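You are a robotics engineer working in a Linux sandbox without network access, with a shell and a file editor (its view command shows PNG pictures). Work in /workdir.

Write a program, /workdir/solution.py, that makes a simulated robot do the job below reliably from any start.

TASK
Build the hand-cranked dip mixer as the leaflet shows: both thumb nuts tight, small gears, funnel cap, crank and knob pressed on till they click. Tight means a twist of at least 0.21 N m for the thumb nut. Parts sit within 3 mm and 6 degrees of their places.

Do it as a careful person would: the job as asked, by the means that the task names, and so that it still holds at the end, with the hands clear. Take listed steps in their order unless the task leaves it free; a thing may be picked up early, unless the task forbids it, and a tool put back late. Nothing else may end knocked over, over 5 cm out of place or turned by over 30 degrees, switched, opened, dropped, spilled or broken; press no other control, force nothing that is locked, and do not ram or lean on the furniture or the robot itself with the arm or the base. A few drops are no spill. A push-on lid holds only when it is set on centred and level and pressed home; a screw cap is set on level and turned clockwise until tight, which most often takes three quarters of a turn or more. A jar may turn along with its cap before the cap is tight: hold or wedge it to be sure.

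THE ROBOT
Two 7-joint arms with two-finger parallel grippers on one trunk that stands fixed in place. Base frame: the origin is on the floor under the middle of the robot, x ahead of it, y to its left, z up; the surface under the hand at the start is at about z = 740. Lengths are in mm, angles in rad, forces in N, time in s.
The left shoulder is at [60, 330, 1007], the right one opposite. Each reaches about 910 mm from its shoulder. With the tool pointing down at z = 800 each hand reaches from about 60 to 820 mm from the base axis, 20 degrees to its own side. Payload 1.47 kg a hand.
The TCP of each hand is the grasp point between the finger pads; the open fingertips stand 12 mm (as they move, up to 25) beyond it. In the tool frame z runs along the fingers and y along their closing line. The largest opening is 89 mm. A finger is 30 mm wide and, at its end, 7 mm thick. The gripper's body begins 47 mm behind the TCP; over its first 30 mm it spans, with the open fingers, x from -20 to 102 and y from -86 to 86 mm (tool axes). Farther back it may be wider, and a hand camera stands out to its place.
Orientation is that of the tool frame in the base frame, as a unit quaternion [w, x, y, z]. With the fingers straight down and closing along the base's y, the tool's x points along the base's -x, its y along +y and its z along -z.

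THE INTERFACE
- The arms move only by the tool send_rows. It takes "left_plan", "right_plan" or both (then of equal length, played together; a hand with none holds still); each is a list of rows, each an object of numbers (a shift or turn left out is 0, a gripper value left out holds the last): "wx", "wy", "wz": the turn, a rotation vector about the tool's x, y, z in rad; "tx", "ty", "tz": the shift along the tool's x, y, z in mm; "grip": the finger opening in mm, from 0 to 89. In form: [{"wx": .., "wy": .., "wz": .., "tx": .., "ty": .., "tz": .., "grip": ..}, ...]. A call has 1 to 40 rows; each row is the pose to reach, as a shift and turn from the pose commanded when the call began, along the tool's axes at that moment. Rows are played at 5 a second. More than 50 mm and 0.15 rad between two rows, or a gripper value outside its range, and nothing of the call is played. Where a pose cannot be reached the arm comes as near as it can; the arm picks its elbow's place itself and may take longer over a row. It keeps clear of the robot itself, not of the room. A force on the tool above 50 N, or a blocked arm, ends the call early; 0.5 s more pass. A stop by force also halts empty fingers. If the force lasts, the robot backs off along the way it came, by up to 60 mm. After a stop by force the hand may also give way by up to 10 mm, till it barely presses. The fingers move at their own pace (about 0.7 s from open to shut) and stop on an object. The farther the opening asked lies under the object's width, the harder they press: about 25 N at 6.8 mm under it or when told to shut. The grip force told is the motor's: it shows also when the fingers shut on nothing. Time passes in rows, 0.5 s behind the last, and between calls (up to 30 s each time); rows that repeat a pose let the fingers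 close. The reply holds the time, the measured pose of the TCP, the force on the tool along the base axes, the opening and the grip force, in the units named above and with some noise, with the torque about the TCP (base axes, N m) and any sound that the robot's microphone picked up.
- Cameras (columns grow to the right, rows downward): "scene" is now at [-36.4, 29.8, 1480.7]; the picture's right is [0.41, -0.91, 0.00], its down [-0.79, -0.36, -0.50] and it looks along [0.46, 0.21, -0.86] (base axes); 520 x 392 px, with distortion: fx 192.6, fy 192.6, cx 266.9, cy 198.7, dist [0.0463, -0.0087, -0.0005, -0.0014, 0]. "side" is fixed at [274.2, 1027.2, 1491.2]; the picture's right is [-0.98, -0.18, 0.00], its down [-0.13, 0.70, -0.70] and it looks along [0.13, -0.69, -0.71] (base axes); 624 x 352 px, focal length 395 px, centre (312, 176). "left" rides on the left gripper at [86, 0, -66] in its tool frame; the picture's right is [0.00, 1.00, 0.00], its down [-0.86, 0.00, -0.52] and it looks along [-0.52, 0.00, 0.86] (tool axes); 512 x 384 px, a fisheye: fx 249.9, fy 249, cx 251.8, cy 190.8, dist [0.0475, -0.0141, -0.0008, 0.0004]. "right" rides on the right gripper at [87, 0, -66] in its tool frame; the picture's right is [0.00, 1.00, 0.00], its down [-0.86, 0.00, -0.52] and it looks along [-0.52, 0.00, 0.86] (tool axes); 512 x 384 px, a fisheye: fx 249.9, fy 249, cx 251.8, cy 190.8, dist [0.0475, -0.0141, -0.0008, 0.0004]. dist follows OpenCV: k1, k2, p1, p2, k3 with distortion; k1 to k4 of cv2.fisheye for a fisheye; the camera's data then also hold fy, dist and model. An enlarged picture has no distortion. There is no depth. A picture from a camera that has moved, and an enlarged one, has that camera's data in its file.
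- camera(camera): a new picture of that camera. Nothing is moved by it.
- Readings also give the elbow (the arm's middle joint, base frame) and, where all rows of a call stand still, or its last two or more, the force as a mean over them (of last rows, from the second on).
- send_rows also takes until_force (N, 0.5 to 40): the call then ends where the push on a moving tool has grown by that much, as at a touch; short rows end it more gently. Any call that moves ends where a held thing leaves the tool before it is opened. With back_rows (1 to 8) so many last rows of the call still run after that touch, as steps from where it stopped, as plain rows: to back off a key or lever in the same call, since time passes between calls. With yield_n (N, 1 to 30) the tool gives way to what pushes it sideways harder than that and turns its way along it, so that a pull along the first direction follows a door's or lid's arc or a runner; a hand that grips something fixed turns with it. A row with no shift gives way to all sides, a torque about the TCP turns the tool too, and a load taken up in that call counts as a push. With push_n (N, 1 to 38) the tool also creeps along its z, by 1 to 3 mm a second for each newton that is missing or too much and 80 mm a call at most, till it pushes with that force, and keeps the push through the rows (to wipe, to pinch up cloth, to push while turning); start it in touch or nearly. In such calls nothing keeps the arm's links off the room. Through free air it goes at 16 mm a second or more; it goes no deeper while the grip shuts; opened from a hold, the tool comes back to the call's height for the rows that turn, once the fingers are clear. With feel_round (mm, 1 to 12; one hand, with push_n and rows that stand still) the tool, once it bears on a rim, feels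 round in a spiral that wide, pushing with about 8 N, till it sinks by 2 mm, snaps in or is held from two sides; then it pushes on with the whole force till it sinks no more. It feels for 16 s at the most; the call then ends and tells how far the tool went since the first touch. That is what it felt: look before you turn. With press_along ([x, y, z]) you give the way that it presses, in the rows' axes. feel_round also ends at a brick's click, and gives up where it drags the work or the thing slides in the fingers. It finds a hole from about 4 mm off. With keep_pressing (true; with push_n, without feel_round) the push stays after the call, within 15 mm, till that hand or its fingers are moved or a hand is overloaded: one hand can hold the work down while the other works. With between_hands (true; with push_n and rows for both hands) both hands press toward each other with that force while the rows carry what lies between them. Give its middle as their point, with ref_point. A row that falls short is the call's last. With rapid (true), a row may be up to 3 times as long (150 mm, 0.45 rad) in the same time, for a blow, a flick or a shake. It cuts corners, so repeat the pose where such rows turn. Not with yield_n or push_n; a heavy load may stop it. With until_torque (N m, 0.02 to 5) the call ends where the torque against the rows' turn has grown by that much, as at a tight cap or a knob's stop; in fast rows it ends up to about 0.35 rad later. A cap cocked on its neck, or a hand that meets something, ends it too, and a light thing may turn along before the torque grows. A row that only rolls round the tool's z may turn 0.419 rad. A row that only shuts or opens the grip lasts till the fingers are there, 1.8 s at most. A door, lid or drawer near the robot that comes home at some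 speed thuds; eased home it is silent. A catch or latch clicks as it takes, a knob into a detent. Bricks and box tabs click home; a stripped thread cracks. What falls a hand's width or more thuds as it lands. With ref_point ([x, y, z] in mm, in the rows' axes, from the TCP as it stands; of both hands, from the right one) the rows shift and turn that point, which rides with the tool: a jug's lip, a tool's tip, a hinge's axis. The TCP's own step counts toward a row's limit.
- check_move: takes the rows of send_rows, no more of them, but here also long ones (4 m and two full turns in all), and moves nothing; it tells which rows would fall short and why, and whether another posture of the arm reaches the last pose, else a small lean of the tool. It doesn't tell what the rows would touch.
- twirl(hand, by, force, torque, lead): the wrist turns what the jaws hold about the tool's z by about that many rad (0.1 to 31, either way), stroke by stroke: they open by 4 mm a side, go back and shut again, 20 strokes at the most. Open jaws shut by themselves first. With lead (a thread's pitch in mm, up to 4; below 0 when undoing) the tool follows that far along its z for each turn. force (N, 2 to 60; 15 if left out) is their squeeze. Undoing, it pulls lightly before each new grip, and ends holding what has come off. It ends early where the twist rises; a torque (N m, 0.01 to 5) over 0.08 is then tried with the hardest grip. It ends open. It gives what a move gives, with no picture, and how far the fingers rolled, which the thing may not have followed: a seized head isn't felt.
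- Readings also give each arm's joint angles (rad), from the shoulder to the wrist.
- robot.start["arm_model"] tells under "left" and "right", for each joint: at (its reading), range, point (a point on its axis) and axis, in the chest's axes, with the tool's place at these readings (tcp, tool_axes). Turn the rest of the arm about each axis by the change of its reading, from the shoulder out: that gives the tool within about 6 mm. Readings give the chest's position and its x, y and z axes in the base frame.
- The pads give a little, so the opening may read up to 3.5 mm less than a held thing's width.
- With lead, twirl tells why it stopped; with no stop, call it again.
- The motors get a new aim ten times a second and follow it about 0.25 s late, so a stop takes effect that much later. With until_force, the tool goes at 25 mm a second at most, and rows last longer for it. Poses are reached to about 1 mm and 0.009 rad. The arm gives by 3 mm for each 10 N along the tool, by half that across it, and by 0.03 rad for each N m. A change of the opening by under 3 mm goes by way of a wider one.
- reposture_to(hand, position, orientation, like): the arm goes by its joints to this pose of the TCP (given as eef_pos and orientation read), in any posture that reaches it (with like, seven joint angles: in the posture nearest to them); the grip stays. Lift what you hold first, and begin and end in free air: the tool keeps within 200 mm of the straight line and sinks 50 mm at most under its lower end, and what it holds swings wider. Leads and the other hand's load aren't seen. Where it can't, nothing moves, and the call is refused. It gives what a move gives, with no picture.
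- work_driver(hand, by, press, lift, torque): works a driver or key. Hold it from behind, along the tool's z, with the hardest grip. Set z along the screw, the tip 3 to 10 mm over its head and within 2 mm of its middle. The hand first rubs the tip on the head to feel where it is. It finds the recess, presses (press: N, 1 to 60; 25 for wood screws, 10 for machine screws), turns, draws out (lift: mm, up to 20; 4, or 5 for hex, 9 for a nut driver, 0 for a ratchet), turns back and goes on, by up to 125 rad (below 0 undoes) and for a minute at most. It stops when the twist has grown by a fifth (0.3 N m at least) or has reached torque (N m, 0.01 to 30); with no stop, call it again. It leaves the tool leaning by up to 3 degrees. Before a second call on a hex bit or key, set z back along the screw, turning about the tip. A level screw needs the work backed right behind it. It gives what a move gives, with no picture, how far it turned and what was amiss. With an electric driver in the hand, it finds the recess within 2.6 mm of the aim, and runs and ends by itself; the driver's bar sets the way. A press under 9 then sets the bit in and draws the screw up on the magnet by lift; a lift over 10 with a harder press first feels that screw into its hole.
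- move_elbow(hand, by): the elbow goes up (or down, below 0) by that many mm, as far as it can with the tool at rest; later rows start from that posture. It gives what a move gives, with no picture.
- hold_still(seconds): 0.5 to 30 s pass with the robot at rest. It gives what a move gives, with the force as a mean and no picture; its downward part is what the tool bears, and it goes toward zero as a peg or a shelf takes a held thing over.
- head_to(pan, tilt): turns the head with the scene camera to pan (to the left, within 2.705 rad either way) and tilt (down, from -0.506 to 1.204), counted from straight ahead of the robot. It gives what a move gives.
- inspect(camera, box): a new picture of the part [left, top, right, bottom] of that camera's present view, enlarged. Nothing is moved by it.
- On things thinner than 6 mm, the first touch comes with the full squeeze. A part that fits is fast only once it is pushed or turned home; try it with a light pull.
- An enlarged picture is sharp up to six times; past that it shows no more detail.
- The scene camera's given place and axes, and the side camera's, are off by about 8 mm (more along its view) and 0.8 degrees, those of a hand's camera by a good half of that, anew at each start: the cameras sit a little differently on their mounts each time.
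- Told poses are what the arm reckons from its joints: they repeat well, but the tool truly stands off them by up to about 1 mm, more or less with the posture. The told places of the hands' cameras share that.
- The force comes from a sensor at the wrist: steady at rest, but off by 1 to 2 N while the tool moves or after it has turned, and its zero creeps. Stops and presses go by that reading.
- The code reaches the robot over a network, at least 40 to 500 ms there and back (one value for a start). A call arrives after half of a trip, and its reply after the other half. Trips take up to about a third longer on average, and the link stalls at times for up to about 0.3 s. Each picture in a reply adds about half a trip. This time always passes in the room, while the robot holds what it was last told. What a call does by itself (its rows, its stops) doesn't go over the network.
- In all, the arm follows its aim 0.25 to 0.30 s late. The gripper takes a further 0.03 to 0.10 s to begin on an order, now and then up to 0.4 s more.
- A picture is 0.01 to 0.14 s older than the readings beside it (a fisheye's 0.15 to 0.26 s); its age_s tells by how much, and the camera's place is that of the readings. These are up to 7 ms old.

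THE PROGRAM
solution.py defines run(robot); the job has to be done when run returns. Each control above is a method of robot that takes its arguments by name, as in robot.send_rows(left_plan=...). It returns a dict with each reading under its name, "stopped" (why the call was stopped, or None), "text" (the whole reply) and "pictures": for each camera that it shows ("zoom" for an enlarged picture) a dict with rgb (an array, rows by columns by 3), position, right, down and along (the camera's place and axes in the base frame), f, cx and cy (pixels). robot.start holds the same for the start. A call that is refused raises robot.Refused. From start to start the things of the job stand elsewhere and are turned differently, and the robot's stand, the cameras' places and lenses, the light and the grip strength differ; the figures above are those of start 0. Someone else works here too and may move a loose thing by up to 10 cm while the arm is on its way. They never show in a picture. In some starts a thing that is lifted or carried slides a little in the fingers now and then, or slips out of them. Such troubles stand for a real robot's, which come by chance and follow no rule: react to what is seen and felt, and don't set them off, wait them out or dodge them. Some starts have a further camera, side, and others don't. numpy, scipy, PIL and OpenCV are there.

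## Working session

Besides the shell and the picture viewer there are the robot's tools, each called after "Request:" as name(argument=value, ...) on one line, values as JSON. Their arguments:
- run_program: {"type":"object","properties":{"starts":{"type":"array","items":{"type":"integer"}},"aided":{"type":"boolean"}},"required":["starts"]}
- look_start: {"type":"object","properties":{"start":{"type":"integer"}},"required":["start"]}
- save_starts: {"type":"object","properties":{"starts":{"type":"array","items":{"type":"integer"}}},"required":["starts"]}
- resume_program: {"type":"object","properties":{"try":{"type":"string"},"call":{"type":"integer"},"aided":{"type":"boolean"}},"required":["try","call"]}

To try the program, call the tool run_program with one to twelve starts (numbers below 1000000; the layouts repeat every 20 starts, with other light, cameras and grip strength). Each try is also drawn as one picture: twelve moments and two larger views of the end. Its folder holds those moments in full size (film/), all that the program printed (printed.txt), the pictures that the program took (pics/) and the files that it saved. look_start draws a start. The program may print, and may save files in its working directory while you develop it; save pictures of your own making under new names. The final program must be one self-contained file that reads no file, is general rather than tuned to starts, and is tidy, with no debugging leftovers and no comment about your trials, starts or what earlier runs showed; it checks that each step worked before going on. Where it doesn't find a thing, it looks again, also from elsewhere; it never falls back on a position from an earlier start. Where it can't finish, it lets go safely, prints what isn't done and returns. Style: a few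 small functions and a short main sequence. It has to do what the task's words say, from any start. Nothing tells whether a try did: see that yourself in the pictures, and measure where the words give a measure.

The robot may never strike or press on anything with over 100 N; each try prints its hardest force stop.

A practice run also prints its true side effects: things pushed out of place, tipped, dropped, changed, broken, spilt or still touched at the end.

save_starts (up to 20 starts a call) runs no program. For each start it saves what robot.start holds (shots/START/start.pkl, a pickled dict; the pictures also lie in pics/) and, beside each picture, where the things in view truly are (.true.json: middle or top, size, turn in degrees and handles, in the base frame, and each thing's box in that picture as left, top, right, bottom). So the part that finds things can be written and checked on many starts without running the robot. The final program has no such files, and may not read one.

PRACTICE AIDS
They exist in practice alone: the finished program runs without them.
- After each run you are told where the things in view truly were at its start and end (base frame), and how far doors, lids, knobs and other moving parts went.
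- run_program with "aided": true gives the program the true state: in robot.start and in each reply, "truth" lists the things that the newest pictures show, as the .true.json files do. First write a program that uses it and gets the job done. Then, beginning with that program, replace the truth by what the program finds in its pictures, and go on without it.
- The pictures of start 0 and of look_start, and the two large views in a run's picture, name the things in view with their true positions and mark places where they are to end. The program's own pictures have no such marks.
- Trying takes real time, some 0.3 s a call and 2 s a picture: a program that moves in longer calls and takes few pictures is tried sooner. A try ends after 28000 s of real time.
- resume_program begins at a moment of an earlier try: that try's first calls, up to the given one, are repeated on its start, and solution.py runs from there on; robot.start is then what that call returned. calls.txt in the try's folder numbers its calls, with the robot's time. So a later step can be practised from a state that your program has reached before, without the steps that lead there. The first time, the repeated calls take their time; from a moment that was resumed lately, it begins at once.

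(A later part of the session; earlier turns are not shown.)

```bash
cd /workdir && cat src/g_scene.py src/h_plan.py
```

```text
# ---------------------------------------------------------------- what stands where

# The things to look for, large ones first: their colour, and the heights above the table at which they may rest.
LEVELS = (0, 10, 14)
FIXTURES = dict(base=('green', [0]), leaflet=('pale', [4]), rack=('wood', [0]), board=('wood', [0]), rails=('wood', [0]))
PARTS = dict(deck=('green', LEVELS), cover=('glass', LEVELS), bowl=('pale', LEVELS), ring=('red', LEVELS),
             drive_gear=('orange', LEVELS), funnel=('pale', (0, 10, 40)), whisk=('metal', (0, 6.5, 10)),
             knob=('red', LEVELS), cap=('red', LEVELS), washer=('black', (0, 10, 19)), sleeve=('black', LEVELS),
             nut=('black', LEVELS), crank=('metal', LEVELS), small_gear=('pale', LEVELS))
AREA, SHOULDER = np.array([(140, -450), (830, 720)]), np.array([60, 330])


def attitudes(kind, fallen):
    """Tilts and yaws to try for a thing as it usually stands, or also as it may have fallen."""
    if kind == 'leaflet':
        return [(1.047, 0, 0)], np.arange(-0.6, 0.6, 0.03) - np.pi / 2
    if kind in FIXTURES:
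        return [(0, 0, 0)], circle(120)
    if SHAPES[kind].round:
        tilts = [(0, y, 0) for y in (0, 0.25, 0.5, 0.75, 1.05, 1.35, 1.48, 1.6, 1.9, np.pi)]
        return tilts[:1 if not fallen else 8 if kind in ('whisk', *REVERSIBLE) else 10], circle(60 if kind == 'whisk' else 30)
    tilts = [(0, 0, 0), (0, 0.22, 0), (0, -0.2, 0), (0.2, 0, 0), (-0.2, 0, 0), (0, 0.45, 0), (1.57, 0, 0), (-1.57, 0, 0),
             (np.pi, 0, 0), (3.1, 0, -0.45)]
    return tilts[:(10 if fallen else 2) if kind == 'crank' else (5 if fallen else 1)], circle(60)


def rivals(kind, T):
    """The poses that look like T from afar."""
    turns = dict(cover=(0, np.pi), deck=(0, np.pi), nut=(0, 0.175, -0.175)).get(kind, [0])
    return [T @ turned(np.eye(4), turn * Z, SHAPES[kind].centre) for turn in turns]


class Thing:
    """step is the leaflet's step that has built it in."""

    def __init__(self, kind, T):
        self.kind, self.shape, self.T, self.step = kind, SHAPES[kind], T, None

    @property
    def centre(self):
        return apply(self.T, self.shape.centre)

    @property
    def points(self):
        return apply(self.T, self.shape.skin)

    @property
    def loose(self):
        return self.step is None and self.kind not in FIXTURES

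    def overlaps(self, other):
        """Whether a good part of this thing would be inside the other, or behind the leaflet."""
        if np.linalg.norm(self.centre - other.centre) > self.shape.radius + other.shape.radius:
            return False
        local, up = apply(inv(other.T), self.points[::3]), 3 * other.T[2, :3]
        if other.kind == 'leaflet':
            return np.mean((np.abs(local[:, 0]) < 200) & (local[:, 1] > 0) & (local[:, 2] < 6)) > 0.2
        near = other.shape.tree.query(local, distance_upper_bound=3)[0] < 3
        return near.mean() > 0.65 or min(other.shape.contains(local + shift).mean() for shift in (up, -up)) > 0.1

    def lies_on(self, other):
        mine, theirs = self.points, other.points
        distance, index = cKDTree(theirs[:, :2]).query(mine[:, :2], distance_upper_bound=3)
        over = distance < 3
        return over.sum() > 5 and np.mean(mine[over, 2] - theirs[index[over], 2]) > 2


class Group:
    """Things that move as one, as one shape whose frame is the robot's."""

    def __init__(self, things):
        self.things, self.centre = things, things[0].centre

    def outline(self, eye):
        lines = [(thing.shape.outline(apply(inv(thing.T), eye)), thing.T) for thing in self.things]
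        lines = np.vstack([np.c_[apply(T, own[:, :3]), own[:, 3:] @ T[:3, :3].T] for own, T in lines])
        return lines[unhidden(lines[:, :3], eye, [(thing.shape, thing.T) for thing in self.things if thing.kind != 'cover'])]


class Scene:
    """The things that stand on the table or on one another; what the arms carry is not among them."""

    def __init__(self, arms):
        self.arms, self.things, self.table = arms, [], None

    def of(self, kind):
        return [thing for thing in self.things if thing.kind == kind]

    def missing(self, kind):
        known = self.things + [arm.load for arm in self.arms if arm.load]
        return max(1, sum(step.kind == kind for step in STEPS)) - sum(thing.kind == kind for thing in known)

    def on_top_of(self, thing):
        return [other for other in self.things if other.loose and other is not thing and other.lies_on(thing)]

    @property
    def mixer(self):
        return self.of('base') + [thing for thing in self.things if thing.step]

    def seat(self, step):
        """Where the step's part belongs, going by the part that it is set onto."""
        frame = self.of('base')[0].T
        seat = frame @ pose(step.place)
        mates = [thing for thing in self.mixer if thing.kind == step.mate]
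        mate = min(mates, key=lambda thing: gap(thing.T, seat)[0])
        seat[:3, 3] = apply(mate.T, np.subtract(step.place, mate.step.place if mate.step else 0))
        return seat, mate

    def blockers(self, point, radius, *but):
        """The opaque things that may hide something within radius of the point."""
        return [(thing.shape, thing.T) for thing in self.things if thing not in but and thing.kind != 'cover'
                and np.linalg.norm(thing.centre - point) < radius + thing.shape.radius + 60]

    def adjust(self, thing, views, tries, reaches, frame=None):
        """Gives the thing the best of the fits (first pose, spread, bonus), and tells how well that suits the views."""
        for view in views:
            view.blockers = self.blockers(thing.centre, thing.shape.radius, thing)
        fits = [(*fit(thing.shape, T, views, spread, reaches, frame), bonus) for T, spread, bonus in tries]
        thing.T, match, _ = max(fits, key=lambda entry: entry[1] + entry[2])
        return match

    def measure(self, thing, views):
        """Fits a thing that rests somewhere to close views; if it seems about upright, it most likely is."""
        spread, reaches, first, centre = [3, 3, 3, 0.12, 0.12, 0.08], [7, 3.5, 1.5], thing.T, thing.centre
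        match = self.adjust(thing, views, [(T, spread, 0) for T in rivals(thing.kind, first)], reaches)
        if match < 0.5 and thing.shape.radius < 60:
            tipped = [turned(first, by * pose(turn=yaw * Z)[:3, 0], centre) for by in (0.35, 0.75) for yaw in circle(8)]
            match = self.adjust(thing, views, [(thing.T, spread, 0.05), *((T, spread, 0) for T in tipped)], reaches)
        axis = thing.T[:3, 2]
        if abs(axis[2]) > 0.99:
            upright = turned(thing.T, np.cross(axis, Z * np.sign(axis[2])), thing.centre)
            match = self.adjust(thing, views, [(upright, [1, 1, 1, 0.001, 0.001, 0.03], 0.03), (thing.T, [0.3] * 3 + [0.01] * 3, 0)], [2.5, 1.5])
        return match

    def adjust_mixer(self, views, point, shifts=(np.eye(4),), turn=0.01):
        """Fits all that is built so far to the views as one, about the point, starting from the best of the shifts."""
        for view in views:
            view.blockers = self.blockers(point, 100, *self.mixer)
        fits = [fit(Group(self.mixer), shift, views, [2, 2, 0.5, 0.001, 0.001, turn], [8, 4, 1.5], pose(apply(shift, point)))
                for shift in shifts]
        shift, match = max(fits, key=lambda entry: entry[1])
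        for thing in self.mixer:
            thing.T = shift @ thing.T
        return match

    def follow_mixer(self, chart):
        """Finds the mixer again if the chart shows that it has been moved."""
        base, = self.of('base')
        views = [view for view in chart.views if view.shows(base.points[::50]).mean() > 0.8][:6]
        if len(views) > 1 and self.adjust_mixer(views, base.centre, turn=0.03) < 0.3:
            guesses = chart.candidates(base.shape, 'green', *attitudes('base', False), [0])[:6]
            poses = [T @ pose(turn=np.pi * Z * (T[:3, 0] @ base.T[:3, 0] < 0)) for T, _ in guesses]
            self.adjust_mixer(views, base.centre, [np.eye(4), *(T @ inv(base.T) for T in poses)], 0.05)

    def refit(self, thing, views):
        """Fits the thing to those wide views that show it; tells how well it suits them, or None."""
        blockers, edges = self.blockers(thing.centre, thing.shape.radius, thing), apply(thing.T, thing.shape.edges[::9, :3])
        for view in views:
            view.blockers = blockers
        views = [view for view in views if view.shows(edges).mean() > 0.25]
        if len(views) < 2:
            return None
        spread = [3, 3, 0.1, 0.001, 0.001, 0.03] if thing.kind in FIXTURES else [3, 3, 4, 0.1, 0.1, 0.08]
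        match = self.adjust(thing, views, [(thing.T, spread, 0)], [8, 4, 2])
        thing.T = raised(thing.T, max(0, TABLE - thing.points[:, 2].min()) * thing.loose)
        return match

    def search(self, kind, chart, thorough):
        """Adds missing things of this kind that the chart shows plainly or, if thorough, faintly or fallen."""
        (colour, heights), found = {**FIXTURES, **PARTS}[kind], []
        possible = lambda thing: kind in FIXTURES or not any(map(thing.overlaps, self.things))
        guesses = chart.candidates(SHAPES[kind], colour, *attitudes(kind, thorough), heights)
        guesses = ((thing, score) for T, score in guesses if possible(thing := Thing(kind, T)))
        for thing, score in itertools.islice(guesses, 10 if thorough else 4):
            match = self.refit(thing, chart.views) or 0
            if match > (0.2 if kind in FIXTURES else 0.3) and score * match > (0.02 if thorough or kind in FIXTURES else 0.13):
                found.append((score * match, thing))
        for _, thing in sorted(found, key=lambda entry: -entry[0]):
            if self.missing(kind) and possible(thing):
                self.things.append(thing)

    def update(self, views, area):
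        """Forgets the loose things that the views no longer show in their places, and looks for all that is missing."""
        chart = Map(views, *area)
        if self.of('base'):
            self.follow_mixer(chart)
        for thing in [thing for thing in self.things if thing.loose]:
            match = self.refit(thing, views)
            if match is not None and match < 0.35:
                self.things.remove(thing)
        for kind in filter(self.missing, (*FIXTURES, *PARTS)):
            self.search(kind, chart, False)
        for thing in self.things:
            chart.ignore(thing.shape, thing.T)
        for kind in filter(self.missing, PARTS):
            self.search(kind, chart, True)
        if self.table is None:
            self.table = Delaunay(np.vstack([thing.points[::40, :2] for thing in self.things]))

    def floor_plan(self, things):
        """For each cell of a 4 mm grid: how far it is from the things, and how far inside the known table."""
        grid = np.moveaxis(np.mgrid[AREA[0, 0]:AREA[1, 0]:4, AREA[0, 1]:AREA[1, 1]:4], 0, -1)
        free = cKDTree(np.vstack([thing.points[:, :2] for thing in things])).query(grid, distance_upper_bound=6)[0] > 4
        return [4 * ndimage.distance_transform_edt(cells) for cells in (free, self.table.find_simplex(grid) >= 0)]

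    def free_places(self, thing, lying=False):
        """Poses on the bare table, for plates also on the rails, best first: near the left arm and, if lying, head towards it."""
        plate = thing.kind in ('deck', 'cover')
        room, inside = self.floor_plan(other for other in self.things if other is not thing and not (plate and other.kind == 'rails'))
        cells = lambda xy: tuple(np.clip(np.rint((xy - AREA[0]) / 4).astype(int), 0, np.array(room.shape) - 1).T)
        spots = np.mgrid[220:680:10, -250:600:10].reshape(2, -1).T
        reach = np.linalg.norm(spots - SHOULDER, axis=1)
        spots = spots[(inside[cells(spots)] > 30) & (reach > 260 + 140 * lying) & (reach < 660)]
        away = lambda other: np.linalg.norm(spots - other.centre[:2], axis=1)
        handy = 0.4 * np.minimum(away(self.of('base')[0]), 190) - 0.03 * away(thing)
        tilt, places = pose(turn=lying * np.copysign(np.pi / 2, thing.T[2, 1]) * X) @ pose(-thing.shape.centre), []
        for yaw in [0] if thing.shape.round and not lying else circle(24):
            T = pose((TABLE + 14 * plate - apply(tilt, thing.shape.skin)[:, 2].min()) * Z, yaw * Z) @ tilt
            footprint = cells(spots[:, None] + apply(T, thing.shape.sparse)[:, :2])
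            margin = room[footprint].min(0)
            worth = np.minimum(margin, 50) + handy + 200 * np.mean(inside[footprint] > 0, axis=0) + 60 * unit(SHOULDER - spots) @ T[:2, 2]
            places += [(worth[k], pose([*spots[k], 0]) @ T) for k in np.argsort(-worth * (margin > 5))[:40] if margin[k] > 5]
        chosen = []
        for _, T in sorted(places, key=lambda place: -place[0]):
            if all(gap(T, other)[0] > 60 for other in chosen):
                chosen.append(T)
        return chosen[:4]


# ---------------------------------------------------------------- grips and ways

SPARE = 6
Grip = collections.namedtuple('Grip', 'cost T width tilt')
Plan = collections.namedtuple('Plan', 'cost arm grip take give')


class Room:
    """The table and the things that a hand and its load have to keep clear of."""

    def __init__(self, things):
        points = np.vstack([np.zeros(3), *(thing.points for thing in things)])
        self.points, self.tree = points[np.argsort(points[:, 2])], cKDTree(points)

    def clearance(self, T, boxes, load=()):
        lowest = T[2, 3] + (boxes * [T[2, 0], -abs(T[2, 1]), T[2, 2]]).min(1).sum(1).min()
        free = min(lowest - TABLE + 2, hand_distance(T, boxes, self.points[self.points[:, 2].searchsorted(lowest - 30):]))
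        if len(load):
            load = apply(T, load)
            free = min(free, self.tree.query(load, distance_upper_bound=30)[0].min(), load[:, 2].min() - TABLE)
        return free

    def clearance_of(self, arm, T):
        """The clearance of the hand at T as it is now, with what it holds."""
        load = apply(arm.held, arm.load.shape.sparse) if arm.load else ()
        return self.clearance(T, hand_boxes(arm.width), load)

    def backed(self, arm, T, way):
        """T, shifted along the way until the hand and its load are well clear of everything."""
        poses = [pose(way * by) @ T for by in range(20, 140, 5)]
        return next((T for T in poses if self.clearance_of(arm, T) > 12), poses[-1])


@functools.cache
def grips(kind):
    """The poses of the tool in the part's frame in which the pads hold it well, best first."""
    found, tilts = [], np.radians([0, 20, -20, 35, -35, 50, -50, 65, -65, 90, -90])
    for hold, tilt, rise, inset in itertools.product(HOLDS[kind], tilts, (0, 1, 3.5, 8, 14), (15, 6)):
        height, tip = hold.low + rise + inset * abs(np.sin(tilt)), tip_of(hold.width)
        on_pad = pose(turn=tilt * Y) @ pose((np.sign(tilt) * (15 - inset), 0, 4 * (abs(tilt) > 1) - tip))
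        line = apply(inv(on_pad), np.outer(height - np.arange(hold.low, hold.high, 0.25), Z))
        contact = 0.25 * np.sum((np.abs(line[:, 0]) < 15) & (line[:, 2] < tip - 0.3))
        for spin in hold.spins if contact > 4.4 and (tilt or inset == 15) else ():
            T = pose((*hold.at, height), hold.lean * X) @ pose(turn=spin * Z) @ DOWN @ on_pad
            cost = 3 * abs(tilt) + (tilt < 0) + (inset < 15) + 10 / contact + abs(np.sin(2 * spin))
            if all(hand_distance(T @ pose(-back * Z), hand_boxes(hold.width + 2, SPARE), SHAPES[kind].skin) > 0 for back in (0, 15)):
                found.append(Grip(cost, T, hold.width, tilt))
    return sorted(found, key=lambda grip: grip.cost)


def alike(kind, T):
    """The poses in which a part stands just as it does in T."""
    flips = [np.eye(4), pose(SHAPES[kind].high[2] * Z, np.pi * X)][:1 + (kind in REVERSIBLE)]
    return [T @ flip @ pose(turn=yaw * Z) for flip in flips for yaw in SHAPES[kind].turns]


def handiest(arms, grip, poses, room, limit, whim=0):
    """For each arm that can use the grip on a part in one of the poses: the least cost under limit, and that pose."""
    boxes, options, best = hand_boxes(grip.width, SPARE), [], {}
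    for T in poses:
        tool = T @ grip.T
        lean = angle(tool[:3, 2], -Z)
        near = [arm for arm in arms if np.linalg.norm(tool[:3, 3] - 247 * tool[:3, 2] - arm.points[0]) < 740]
        cost = lean + 4 * abs(tool[2, 1]) + 3 * max(-tool[2, 0], 0) + whim * CHANCE.random()
        if near and lean < 1.16 and cost < limit and (free := room.clearance(tool, boxes)) > 0.8:
            options.append((cost, free, T, tool, near))
    for cost, free, T, tool, near in sorted(options, key=lambda option: option[0] + 6 / option[1]):
        near = [arm for arm in near if cost + 6 / free < best.get(arm, [limit])[0]]
        for arm in near:
            postures = [arm.solve(tool), arm.solve(raised(tool, 80)), arm.solve(tool @ pose(-60 * Z))]
            if any(joints is None for joints in postures) or np.ptp(postures, axis=0).max() > 1:
                continue
            for way, by in itertools.product([Z, -tool[:3, 2]][:1 + (tool[2, 2] > -0.99)], (15, 35, 60)):
                free = min(free, room.clearance(pose(way * by) @ tool, boxes))
            total = cost + 6 / max(free, 0.01) + 0.15 * abs(postures[0][6]) + 2 * max(1.1 - postures[1][3], 0)
            if free > 0.8 and total < best.get(arm, [limit])[0]:
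                best[arm] = total, T
    return best


def choose(arms, thing, seats, room, steepest=np.pi, whim=0):
    """The best arm and grip to take the thing with and give it one of the seats, or None."""
    best, limit, takes = None, 25, alike(thing.kind, thing.T)
    gives = [T for seat in seats for T in alike(thing.kind, raised(seat, 2))]
    for grip in grips(thing.kind):
        cost = grip.cost + whim * CHANCE.random()
        if abs(grip.tilt) <= steepest and (take := handiest(arms, grip, takes, room, limit - cost - 0.3, whim)):
            cheapest = min(option[0] for option in take.values())
            for arm, (more, give) in handiest(take, grip, gives, room, limit - cost - cheapest, whim).items():
                if cost + take[arm][0] + more < limit:
                    limit = cost + take[arm][0] + more
                    best = Plan(limit, arm, grip, take[arm][1], give)
    return best


def route(arm, goal, room):
    """Postures that lead the hand to the goal by the joints, as low as is clear."""
    def lifted(T, level):
        inward = unit((arm.points[0] - T[:3, 3]) * [1, 1, 0])
        options = (arm.solve(pose(inward * pull + (level - T[2, 3]) * Z) @ T) for pull in (0, 30, -30, 60, 100, 150, 220))
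        return list(itertools.islice((joints for joints in options if joints is not None), int(T[2, 3] < level - 15)))

    def margin(stops):
        poses = [arm.chain(joints)[0] for a, b in zip(stops, stops[1:])
                 for joints in np.linspace(a, b, 3 + int(np.abs((b - a) * [24, 24, 24, 24, 12, 12, 5]).max()))]
        away = lambda T: min(np.dot(gap(T, end), [1, 100]) for end in (arm.tool, goal))
        return min(room.clearance_of(arm, T) - min(22, 6 + away(T) / 5) for T in poses[1:])

    end, routes = arm.solve(goal), []
    if end is None:
        raise Trouble('out of reach')
    for level in (0, 860, 900, 950, 1000, 1050, 1100, 1170)[2 * (gap(arm.tool, goal)[0] > 220):]:
        stops = [arm.joints, *lifted(arm.tool, level), *lifted(goal, level), end]
        routes.append((margin(stops), stops))
        if routes[-1][0] > 0:
            break
    best, stops = max(routes, key=lambda option: option[0])
    if best < -5.9:
        raise Trouble('no clear way')
    return [joints for a, b in zip(stops, stops[1:]) for joints in np.linspace(a, b, 2 + int(np.abs(b - a)[:6].max()))[1:]]


def viewpoints(arm, tool, points, blockers, room, whim):
    """Two poses round the tool's from which the hand's camera sees the points well."""
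    options, middle = [], points.mean(0)
    for back, side, away, rise in itertools.product((-50, 0, 50), (-130, -80, -40, 40, 80, 130), (50, 90), (0, 50, 100)):
        T = raised(tool @ pose((back, side, -away)), rise)
        eye = apply(T, CAMERA)
        seen = unit(points - eye) @ T[:3, :3] @ SIGHT > 0.72
        seen[seen] = unhidden(points[seen], eye, arm.riders(T) + blockers)
        worth = (seen.mean() + 0.01) / np.linalg.norm(eye - middle) ** 0.7 / (1 + (angle(eye - middle, Z) - 0.6) ** 2)
        options.append((worth * (1 + whim * CHANCE.random()), T, eye - middle))
    chosen = []
    for _, T, ray in sorted(options, key=lambda option: -option[0]):
        if all(angle(ray, other) > 0.4 for _, other in chosen) and room.clearance_of(arm, T) > 15 and arm.solve(T) is not None:
            chosen.append((T, ray))
            if len(chosen) == 2:
                return sorted((T for T, _ in chosen), key=lambda T: gap(T, arm.tool)[0])
    raise Trouble('no place to look from')
```

```bash
cd /workdir && cat src/i_work.py dev/x_debug.py
```

```text
# ---------------------------------------------------------------- the job

TIGHT, PITCH = 0.28, 1.25


def report(trouble):
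    print(trouble)


def steepest_grip(kind):
    """How far the hand may lean from the part's axis while it builds the part in."""
    return 0 if kind == 'nut' else 0.4 if kind in CLICKING else np.pi


class Builder:
    """focus is the place last worked at, and whim how much chance has a say in the choice of grips."""

    def __init__(self, robot):
        self.arms = [Arm(robot, 'left'), Arm(robot, 'right')]
        self.scene, self.focus, self.whim = Scene(self.arms), None, 0

    def room(self, *but):
        return Room(thing for thing in self.scene.things if thing not in but)

    def go(self, arm, goal):
        stops = route(arm, goal, self.room())
        for joints in stops:
            reply = arm.jump(goal if joints is stops[-1] else arm.chain(joints)[0], joints)
            if reply['stopped']:
                raise Trouble(reply['stopped'])

    def park(self, arm):
        place = np.array([330, 500 * np.sign(arm.points[0][1]), 1060])
        if np.linalg.norm(arm.tool[:3, 3] - place) > 30:
            self.go(arm, arm.nearest(pose(place, yaw * Z) @ DOWN for yaw in circle(12)))

    def travel(self, arm, goal):
        """Takes the hand to the goal, with the other one out of the way."""
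        self.park(self.arms[arm.side == 'left'])
        self.go(arm, goal)

    # -------- looking

    def glances(self, spots):
        """Wide pictures from high above the table: from each (x, y) towards each (x, y), the fingers out of view."""
        views = []
        for eye, target in spots:
            eye, target, arm = np.r_[eye, 1120.0], np.r_[target, TABLE], self.arms[int(np.mean([eye[1], target[1]]) < 0)]
            goal = arm.nearest(pose(eye, np.cross(-Z, unit(target - eye))) @ pose(turn=yaw * Z) @ DOWN
                               @ pose(turn=0.245 * Y) @ pose(-CAMERA) for yaw in circle(12))
            if goal is not None:
                self.travel(arm, goal)
                if arm.width < 80 and not arm.load:
                    arm.grip(89)
                views.append(arm.look(target, 0.455 * np.linalg.norm(target - eye)))
        return views

    def sweep(self):
        rows = ((270, 250), (380, 380), (490, 530), (600, 680))
        return self.glances(((x, y), (ahead, y)) for k, y in enumerate((-360, -220, -80, 60, 200, 340, 480, 620))
                            for x, ahead in rows[::(-1) ** k])

    def scan(self, point):
        """Looks afresh at what is round the point."""
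        middle = np.clip(point[:2], (310, -350), (560, 600))
        views = self.glances((middle + shift, point[:2]) for shift in np.array([(-1, -1), (1, -1), (0, 0), (1, 1), (-1, 1)]) * 65)
        self.scene.update(views, (point[:2] - 170, point[:2] + 170))

    def calibrate(self, arm, T):
        """Corrects the pose of the hand's camera from pictures of the base all round; tells whether they agreed."""
        middle, shape = T[:3, 3] + 60 * Z, SHAPES['base']
        out = unit((middle - arm.points[0]) * [1, 1, 0])
        stations = [(150, -2.1), (150, 0), (150, 2.1), (240, 2.1), (240, 0), (240, -2.1)]
        for lean in (0, 0.2, 0.4, 0.6):
            goals = [pose(middle, lean * np.cross(out, Z)) @ pose(turn=(np.arctan2(-out[1], -out[0]) + yaw) * Z) @ DOWN
                     @ pose(-distance * Z) for distance, yaw in stations]
            if all(arm.solve(goal) is not None for goal in goals):
                break
        views = []
        for goal in goals:
            self.travel(arm, goal)
            views.append(arm.look(middle - 30 * Z, 115))
        arm.mount[:] = np.eye(4)
        T, _ = fit(shape, T, views, [6, 6, 0.3, 0.001, 0.001, 0.04, 3, 3, 5, 0.006, 0.006, 0.006], [16, 10, 5, 2], T)
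        return all(fit(shape, T, [view], [0.2] * 3 + [0.001] * 3, [2])[1] > 0.35 for view in views)

    def get_bearings(self):
        """Looks over the whole table, calibrates both cameras on the base, and finds the things."""
        views = self.sweep()
        guesses = Map(views, (250, -150), (750, 400)).candidates(SHAPES['base'], 'green', *attitudes('base', False), range(-10, 11, 5))
        if not guesses:
            raise Trouble('the base is not in sight')
        T = raised(guesses[0][0], TABLE - guesses[0][0][2, 3])
        self.scene.things = [Thing('base', T)]
        if not all(self.calibrate(arm, T) for arm in self.arms):
            raise Trouble('the pictures of the base do not agree')
        self.scene.things = []
        self.scene.update(views, AREA)
        if self.scene.missing('base'):
            raise Trouble('the base is not in sight')
        base, = self.scene.of('base')
        base.T = base.T @ pose(turn=np.pi * Z * (base.T[0, 1] < 0))

    def close_views(self, arm, tool, thing, point, radius):
        """Two pictures, from near the tool's pose, of what the thing shows within radius of the point."""
        lines = apply(thing.T, thing.shape.outline(apply(inv(thing.T), apply(tool, CAMERA - 70 * Z)))[:, :3])
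        lines = lines[np.argsort(np.linalg.norm(lines - point, axis=1))]
        lines = lines[:max(20, np.sum(np.linalg.norm(lines - point, axis=1) < radius))]
        blockers, views, self.focus = self.scene.blockers(point, radius, thing), [], thing.centre
        for goal in viewpoints(arm, tool, CHANCE.permutation(lines)[:60], blockers, self.room(), self.whim):
            self.travel(arm, goal)
            views.append(arm.look(point, radius))
        return views

    def examine(self, arm, tool, thing):
        """Measures the thing's pose from close by; tells how well it suits the pictures."""
        return self.scene.measure(thing, self.close_views(arm, tool, thing, thing.centre, thing.shape.radius + 12))

    def examine_load(self, arm):
        """Measures how the thing sits in the fingers."""
        thing, view = arm.load, arm.look(arm.load.centre, arm.load.shape.radius + 12, loaded=False)
        frame = arm.tool @ pose(15 * Z)
        tries = [(thing.T, [0.6, 0.6, 0.3, 0.002, 0.002, 0.03], 0.05), (thing.T, [1.5, 0.6, 1.5, 0.02, 0.06, 0.03], 0.01),
                 *((turned(thing.T, swing * frame[:3, 1], frame[:3, 3]), [3, 0.6, 3, 0.02, 0.12, 0.03], -0.02) for swing in (-0.2, 0, 0.2))]
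        match = self.scene.adjust(thing, [view], tries, [8, 3.5, 1.2], frame)
        arm.held = inv(arm.tool) @ thing.T
        if match < 0.25:
            raise Trouble(f'the {thing.kind} is not in the fingers as it should be')

    # -------- taking and giving

    def fetch(self, thing, seats, steepest=np.pi):
        """Picks the thing up in a way that suits one of the seats, and returns the arm; None if there is no way."""
        plan = choose(self.arms, thing, seats, self.room(thing), steepest, self.whim)
        if plan:
            plan.arm.grip(plan.grip.width + 2 * SPARE)
            if self.examine(plan.arm, plan.take @ plan.grip.T, thing) < 0.3:
                raise Trouble(f'the {thing.kind} is not where it was')
            plan = choose([plan.arm], thing, seats, self.room(thing), steepest, self.whim)
        if plan:
            self.take(plan.arm, plan.take @ plan.grip.T, plan.grip, thing)
            return plan.arm

    def take(self, arm, tool, grip, thing):
        arm.grip(grip.width + 2 * SPARE)
        self.travel(arm, self.room().backed(arm, tool, -tool[:3, 2]))
        view = arm.look(thing.centre, thing.shape.radius + 12)
        if self.scene.adjust(thing, [view], [(thing.T, [0.2] * 3 + [0.002] * 3, 0)], [2]) < 0.25:
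            raise Trouble(f'the {thing.kind} is no longer where it was')
        arm.move(tool @ pose(-6 * Z), step=5, until_force=5)
        if gap(arm.tool, tool)[0] < 8:
            arm.move(tool, step=2, until_force=4)
        if gap(arm.tool, tool)[0] > 2.5:
            raise Trouble(f'the fingers met something on their way to the {thing.kind}')
        arm.grip(0)
        if not max(grip.width - 4.5, 0.5) < arm.width < grip.width + 2.5:
            raise Trouble(f'the fingers did not close on the {thing.kind}')
        off = (inv(tool) @ arm.tool)[:3, 3] * [1, 0, 1]
        if thing.kind == 'nut' and thing.centre[2] > TABLE + 120:
            self.unscrew(arm)
        arm.load, arm.held, arm.gripped = thing, pose(-off) @ inv(grip.T), arm.width
        self.scene.things.remove(thing)
        self.lift(arm)
        self.examine_load(arm)

    def lift(self, arm):
        arm.move(self.room().backed(arm, arm.tool, Z), step=6, until_force=20)

    def aim(self, arm, seats):
        """The pose, at one of the seats, that the load is best given as it is held now; None if there is none."""
        poses = [T for seat in seats for T in alike(arm.load.kind, raised(seat, 2))]
        option = handiest([arm], Grip(0, inv(arm.held), arm.width, 0), poses, self.room(), 40, self.whim)
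        return raised(option[arm][1], -2) if option else None

    def lower(self, arm, seat, force):
        """Brings the load over the seat and lowers it till it bears."""
        self.travel(arm, self.room().backed(arm, seat @ inv(arm.held), Z))
        self.examine_load(arm)
        goal = seat @ inv(arm.held)
        for _ in range(2):
            arm.move(raised(goal, arm.tool[2, 3] - goal[2, 3]))
        arm.move(raised(goal, -17), step=2, until_force=force)

    def give_up(self, arm):
        if arm.load:
            self.scene.things.append(arm.load)
            arm.load = None

    def release(self, arm):
        """Opens the fingers and draws them back from what they are round."""
        self.give_up(arm)
        if arm.squeezing:
            arm.grip(arm.width + 2 * SPARE)
        if self.room().clearance_of(arm, arm.tool) < 12:
            arm.move(self.room().backed(arm, arm.tool, -arm.tool[:3, 2]), step=8)

    def set_down(self, arm):
        """Puts the load on a free place of the table, upright if it can be, and looks how it has come to rest."""
        thing = arm.load
        seat = next((T for lying in (False, True) if (T := self.aim(arm, self.scene.free_places(thing, lying))) is not None), None)
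        if seat is None:
            arm.move(raised(arm.tool, TABLE - arm.tool[2, 3]), step=4, until_force=3)
        else:
            self.lower(arm, seat, 3)
        self.release(arm)
        self.scan(thing.centre)

    def set_aside(self, thing):
        """Moves the thing, or else what lies on it, to a free place."""
        if above := self.scene.on_top_of(thing):
            return self.set_aside(max(above, key=lambda other: other.centre[2]))
        was = thing.centre
        for lying in (False, True)[:1 + (abs(thing.T[2, 2]) < 0.5)]:
            if arm := self.fetch(thing, self.scene.free_places(thing, lying)):
                self.set_down(arm)
                return self.scan(was)
        raise Trouble(f'the {thing.kind} cannot be taken')

    # -------- building

    def clear_site(self):
        """Sets aside the parts that the growing mixer would put out of reach."""
        base, = self.scene.of('base')
        built = [thing for thing in self.scene.things if not thing.loose]
        for step in STEPS:
            seat = base.T @ pose(step.place)
            for thing in self.scene.of(step.kind):
                near = thing.loose and thing.shape.radius < 60 and np.linalg.norm(thing.centre - base.centre) < 200
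                if near and not choose(self.arms, thing, [seat], Room(built), steepest_grip(step.kind)):
                    self.set_aside(thing)
            built.append(Thing(step.kind, seat))

    def find(self, step):
        """A loose part for the step, first one that is in its seat's way; the deck is moved if it may hide one."""
        loose = lambda kind: [thing for thing in self.scene.of(kind) if thing.loose]
        if not loose(step.kind):
            self.scene.update(self.sweep(), AREA)
        if not loose(step.kind) and loose('deck'):
            self.set_aside(*loose('deck'))
        if not loose(step.kind):
            raise Trouble(f'no {step.kind} is in sight')
        seat = self.scene.seat(step)[0]
        return min(loose(step.kind), key=lambda thing: (gap(thing.T, seat)[0] > 60,
                                                        len(self.scene.on_top_of(thing)) + self.whim * CHANCE.random()))

    def fetch_for(self, step):
        """Takes a part for the step in hand, after putting it or others down elsewhere as far as that is needed."""
        for _ in range(5):
            thing = self.find(step)
            if not self.scene.on_top_of(thing) and (arm := self.fetch(thing, [self.scene.seat(step)[0]], steepest_grip(step.kind))):
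                return arm
            self.set_aside(thing)
        raise Trouble(f'the {step.kind} cannot be taken in a way that suits')

    def find_seat(self, arm, step):
        """Measures the mixer from close by, and returns the pose that the load is to be given on it."""
        seat, mate = self.scene.seat(step)
        given = self.aim(arm, [seat])
        if given is None or angle(arm.held[:3, 2] * np.sign(arm.held[2, 2]), Z) > steepest_grip(step.kind) + 0.06:
            raise Trouble(f'the {step.kind} cannot be built in as it is held')
        radius = arm.load.shape.radius
        point = seat[:3, 3] + step.entry * Z * (radius < 60)
        views = self.close_views(arm, given @ inv(arm.held), mate, point, max(35, 1.1 * radius))
        if self.scene.adjust_mixer(views, point) < 0.25:
            raise Trouble('the mixer is not where it was')
        play = [0.6, 0.6, 0.3, 0.001, 0.001, 0.02 if mate.kind == 'crank' else 0.002]
        self.scene.adjust(mate, views, [(mate.T, play, 0)], [2.5, 1.2], pose(point))
        return self.scene.seat(step)[0] @ inv(seat) @ given

    def insert(self, arm, step, seat):
        """Lowers the load onto its seat, feeling for the way in; tells whether it got there, or onto its thread."""
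        short = lambda: arm.load.T[2, 3] - seat[2, 3] - (8.5 if step.kind == 'nut' else 0)
        arm.heard = ''
        self.lower(arm, seat, 5)
        if step.kind in CLICKING and short() < 7:
            return self.press(arm)
        for twist in (0, 0.07, -0.14)[:1 + 2 * (step.kind == 'drive_gear')]:
            if short() > 3:
                goal = turned(arm.tool, twist * Z, seat[:3, 3])
                arm.move(goal, wait=1, push_n=8, press_along=(-arm.tool[2, :3]).tolist(), **({} if twist else {'feel_round': 3}))
                arm.move(raised(arm.tool, -short() - 3), step=2, until_force=5)
        return short() < 7 and self.press(arm) if step.kind in CLICKING else short() < 3

    def press(self, arm):
        """Presses the load down, harder and harder, till it clicks; tells whether it did."""
        for force in (8, 12, 18, 26, 34):
            if 'snap' not in arm.heard:
                arm.move(raised(arm.tool, -20), step=1.5, until_force=force)
        return 'snap' in arm.heard

    def tighten(self, arm):
        """Runs the nut in the fingers down its post; tells whether it took the full twist."""
        self.give_up(arm)
        return any('torque asked for' in arm.do('twirl', hand=arm.side, by=24, force=20, torque=TIGHT, lead=PITCH)['text']
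                   for _ in range(3))

    def unscrew(self, arm):
        for _ in range(3):
            arm.do('twirl', hand=arm.side, by=-24, force=30, lead=-PITCH)
            if arm.squeezing:
                return
        raise Trouble('the nut does not come off')

    def build_in(self, step):
        """One step of the leaflet: fetches the part, brings it home, and looks whether it has stayed there."""
        arm = self.fetch_for(step)
        thing = arm.load
        for _ in range(3):
            seat = self.find_seat(arm, step)
            if self.insert(arm, step, seat):
                break
            self.lift(arm)
        else:
            raise Trouble(f'the {step.kind} does not go home')
        tool, tight = arm.tool, step.kind != 'nut' or self.tighten(arm)
        self.release(arm)
        thing.T = seat = self.scene.seat(step)[0]
        seen = self.examine(arm, tool, thing) > 0.25
        there = np.linalg.norm(thing.centre - apply(seat, thing.shape.centre)) < 3 and angle(thing.T[:3, 2], Z) < 0.1
        if not (seen and there and tight or step.kind in CLICKING):
            raise Trouble(f'the {step.kind} does not sit as it should')
        thing.T, thing.step = thing.T if seen else seat, step

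    # -------- when something goes wrong

    def recover(self):
        """Frees the hands, looks afresh at where the work was, and puts down what is still held."""
        for arm in self.arms:
            if arm.load:
                arm.grip(0)
                self.lift(arm)
            elif arm.tool[2, 3] < 980 or arm.squeezing:
                self.focus = arm.tool[:3, 3] if arm.squeezing else self.focus
                self.release(arm)
        if self.focus is not None:
            self.scan(self.focus)
        for arm in self.arms:
            if arm.load:
                self.set_down(arm)

    def persist(self, action, *arguments, tries=8):
        """Tries the action again and again, each time a little differently; tells whether it worked."""
        for attempt in range(tries):
            self.whim = 0.5 * max(attempt - 1, 0)
            try:
                if attempt:
                    self.recover()
                action(*arguments)
                return True
            except Exception as trouble:
                report(trouble)
        return False

    def stand_clear(self):
        if any(arm.load or arm.squeezing for arm in self.arms):
            self.recover()
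        for arm in self.arms:
            self.park(arm)


def run(robot):
    builder, to_do = Builder(robot), list(STEPS)
    if builder.persist(builder.get_bearings, tries=3):
        builder.persist(builder.clear_site, tries=2)
        while to_do and builder.persist(builder.build_in, to_do[0]):
            del to_do[0]
    builder.persist(builder.stand_clear, tries=3)
    print('Not built in: ' + ', '.join(step.kind for step in to_do) if to_do else 'The mixer is built.')


# ======== development wrapper
import pickle,base64,zlib,sys,traceback,time
np.set_printoptions(precision=2,suppress=True,linewidth=220)
LOG=open('log.txt','w');NCALL=[0];NOW=[0.];NFIT=[0];KIND={id(s):k for k,s in SHAPES.items()};KEEP=[]
def log(*a):
    print(f'[{NCALL[0]} t{NOW[0]:.0f}]',*a,file=LOG,flush=True)
class Spy:
    def __init__(s,r): s.r=r;s.start=r.start;s.Refused=r.Refused
    def __getattr__(s,name):
        def call(**k):
            NCALL[0]+=1
            try: r=getattr(s.r,name)(**k)
            except s.r.Refused as e: log('REFUSED',name,e);raise
            NOW[0]=r.get('time_s',NOW[0])
            if name not in('inspect','hold_still') and (name!='reposture_to' or r['stopped']):
                h=k.get('hand') or ('left' if 'left_plan' in k else 'right');rows=k.get(h+'_plan',[{}])
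                extra={a:b for a,b in r.items() if a not in('text','time_s','pictures','stopped','truth') and not a.startswith(('left','right','chest','head ','head,','stopped'))}
                log('   ',name,h[0],len(rows),{a:round(b,2) for a,b in rows[-1].items() if abs(b)>.009 or a=='grip'},{a:(np.round(b,2).tolist() if not isinstance(b,str) else b) for a,b in k.items() if not a.endswith('plan') and a!='hand'} or '','->',np.array(r[h+'_eef_pos']),'F',np.array(r[h+'_contact_force']),'M',np.array(r[h+'_wrist_torque']),'w',r[h+'_width'],'g',r[h+'_grasp_force'],extra or '',r['stopped'] or '',[l for l in r['text'].split('\n') if not l.startswith(('left','right','chest','head','time_s','stopped','heard','the left tool','the right tool'))] or '')
            return r
        return call
def overlay(v,shape,T0,T,size=400):
    im=v.rgb.copy()
    L=shape.outline(apply(inv(T),v.T[:3,3]));p=apply(T,L[:,:3]);p=p[v.shows(p)]
    for u in v.pixels(p): cv2.circle(im,(u*16).astype(int).tolist(),12,(0,255,255),-1,cv2.LINE_AA,4)
    return cv2.resize(im,(size,size),interpolation=cv2.INTER_AREA)
_fit=fit;QUIET=[0]
def fit(shape,T,views,spread,reaches,frame=None):
    T2,m=_fit(shape,T,views,spread,reaches,frame)
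    if not QUIET[0]:
        F=pose(apply(T,shape.centre)) if frame is None else frame;D=inv(F)@T2@inv(T)@F;k=KIND.get(id(shape),'mixer');NFIT[0]+=1
        log(f'  fit#{NFIT[0]}',k,len(views),'m %.2f'%m,'d',D[:3,3],'deg',np.degrees(turn_of(D)),'at',T2[:3,3],'tilt %.1f'%np.degrees(angle(T2[:3,2],Z)))
        if len(views)<3:
            im=np.hstack([overlay(v,shape,T,T2) for v in views]);cv2.putText(im,f'{NFIT[0]} {k} {m:.2f}',(4,16),0,.55,(255,255,0),2)
            cv2.imwrite(f'fit{NFIT[0]:03d}.jpg',im[...,::-1])
            pickle.dump((k,T,T2,spread,reaches,frame,[(v.told,v.mount.copy(),v.f,v.middle,cv2.imencode('.jpg',v.rgb,[1,97])[1],[(KIND.get(id(s),'finger'),P) for s,P in v.riders+v.blockers]) for v in views],[(t.kind,t.T) for t in getattr(shape,'things',[])]),open(f'fit{NFIT[0]:03d}.pkl','wb'))
    return T2,m
_update=Scene.update
def update(self,views,area):
    QUIET[0]=1;t=time.time();before={id(x):x.centre for x in self.things}
    try: _update(self,views,area)
    finally: QUIET[0]=0
    log('update',len(views),'%.0fs'%(time.time()-t),'missing',[k for k in {**FIXTURES,**PARTS} if self.missing(k)],'new',[(x.kind,x.centre.round().astype(int).tolist(),round(np.degrees(angle(x.T[:3,2],Z)))) for x in self.things if id(x) not in before])
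    if len(views)<10 or before: pickle.dump([(v.told,v.mount.copy(),v.f,v.middle,cv2.imencode('.jpg',v.rgb,[1,95])[1],[]) for v in views],open(f'scan{NCALL[0]:04d}.pkl','wb'))
Scene.update=update
_choose=choose
def choose(arms,thing,*a,**k):
    t=time.time();p=_choose(arms,thing,*a,**k)
    log(' choose',thing.kind,'%.1fs'%(time.time()-t),p and f'{p.arm.side} cost {p.cost:.1f} tilt {np.degrees(p.grip.tilt):.0f} w {p.grip.width} G {p.grip.T[:3,3]}')
    return p
def report(t): log('TROUBLE',t if isinstance(t,Trouble) else traceback.format_exc())
_insert=Builder.insert
def insert(self,arm,step,seat):
    ok=_insert(self,arm,step,seat);log('INSERT',step.kind,ok,'h %.1f'%(arm.load.T[2,3]-seat[2,3]),arm.heard);return ok
Builder.insert=insert
for _n in('set_aside','set_down','recover','scan','sweep'):
    def _w(self,*a,_f=getattr(Builder,_n),_n=_n):
        log('CALL',_n,*[getattr(x,'kind',None) or getattr(x,'side',x) for x in a]);return _f(self,*a)
    setattr(Builder,_n,_w)
_am=Scene.adjust_mixer
def am(self,views,point,*a,**k):
    b=self.of('base')[0];T=b.T;m=_am(self,views,point,*a,**k)
    if QUIET[0]: log('MIXER',len(views),'m %.2f'%m,b.T[:3,3]-T[:3,3],'%.1f'%np.degrees(gap(T,b.T)[1]))
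    return m
Scene.adjust_mixer=am
def state(b):
    return dict(things=[(t.kind,t.T,t.step and STEPS.index(t.step)) for t in b.scene.things],table=b.scene.table and b.scene.table.points,arms=[{k:v for k,v in vars(a).items() if k not in('robot','load')} for a in b.arms])
_build=Builder.build_in
def build_in(self,step):
    n=STEPS.index(step);log('==== STEP',n,step.kind);pickle.dump(state(self),open(f'state{n:02d}_{NCALL[0]}.pkl','wb'))
    _build(self,step);t=[t for t in self.scene.things if t.step==step][0];B=self.scene.of('base')[0].T;D=inv(B@pose(step.place))@t.T
    log('DONE',n,step.kind,'off',D[:3,3],'tilt %.1f'%np.degrees(angle(t.T[:3,2],Z)),'yaw %.1f'%np.degrees(yaw_of(D)))
Builder.build_in=build_in
RESUME=None
_Binit=Builder.__init__
def Binit(self,robot):
    if RESUME is None: return _Binit(self,robot)
    s=pickle.loads(zlib.decompress(base64.b64decode(RESUME)));NCALL[0]=s['call'];self.arms=[];self.scene=Scene(self.arms);self.whim=0;self.focus=None
    for d in s['arms']:
        a=Arm.__new__(Arm);a.__dict__.update(d);a.robot=robot;a.load=None;a.squeezing=False;a.heard='';self.arms.append(a);a.read(robot.hold_still(seconds=.5))
    for k,T,n in s['things']:
        t=Thing(k,T);t.step=None if n is None else STEPS[n];self.scene.things.append(t)
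    self.scene.table=Delaunay(s['table']);self.get_bearings=self.clear_site=lambda:None
    done=[t.step for t in self.scene.things];self.build_in=lambda step:None if step in done else Builder.build_in(self,step)
Builder.__init__=Binit
_run=run
def run(robot):
    try: _run(Spy(robot))
    except Exception: log(traceback.format_exc());print(traceback.format_exc()[-300:])
    log('END');print('calls',NCALL[0],'t',NOW[0])
```

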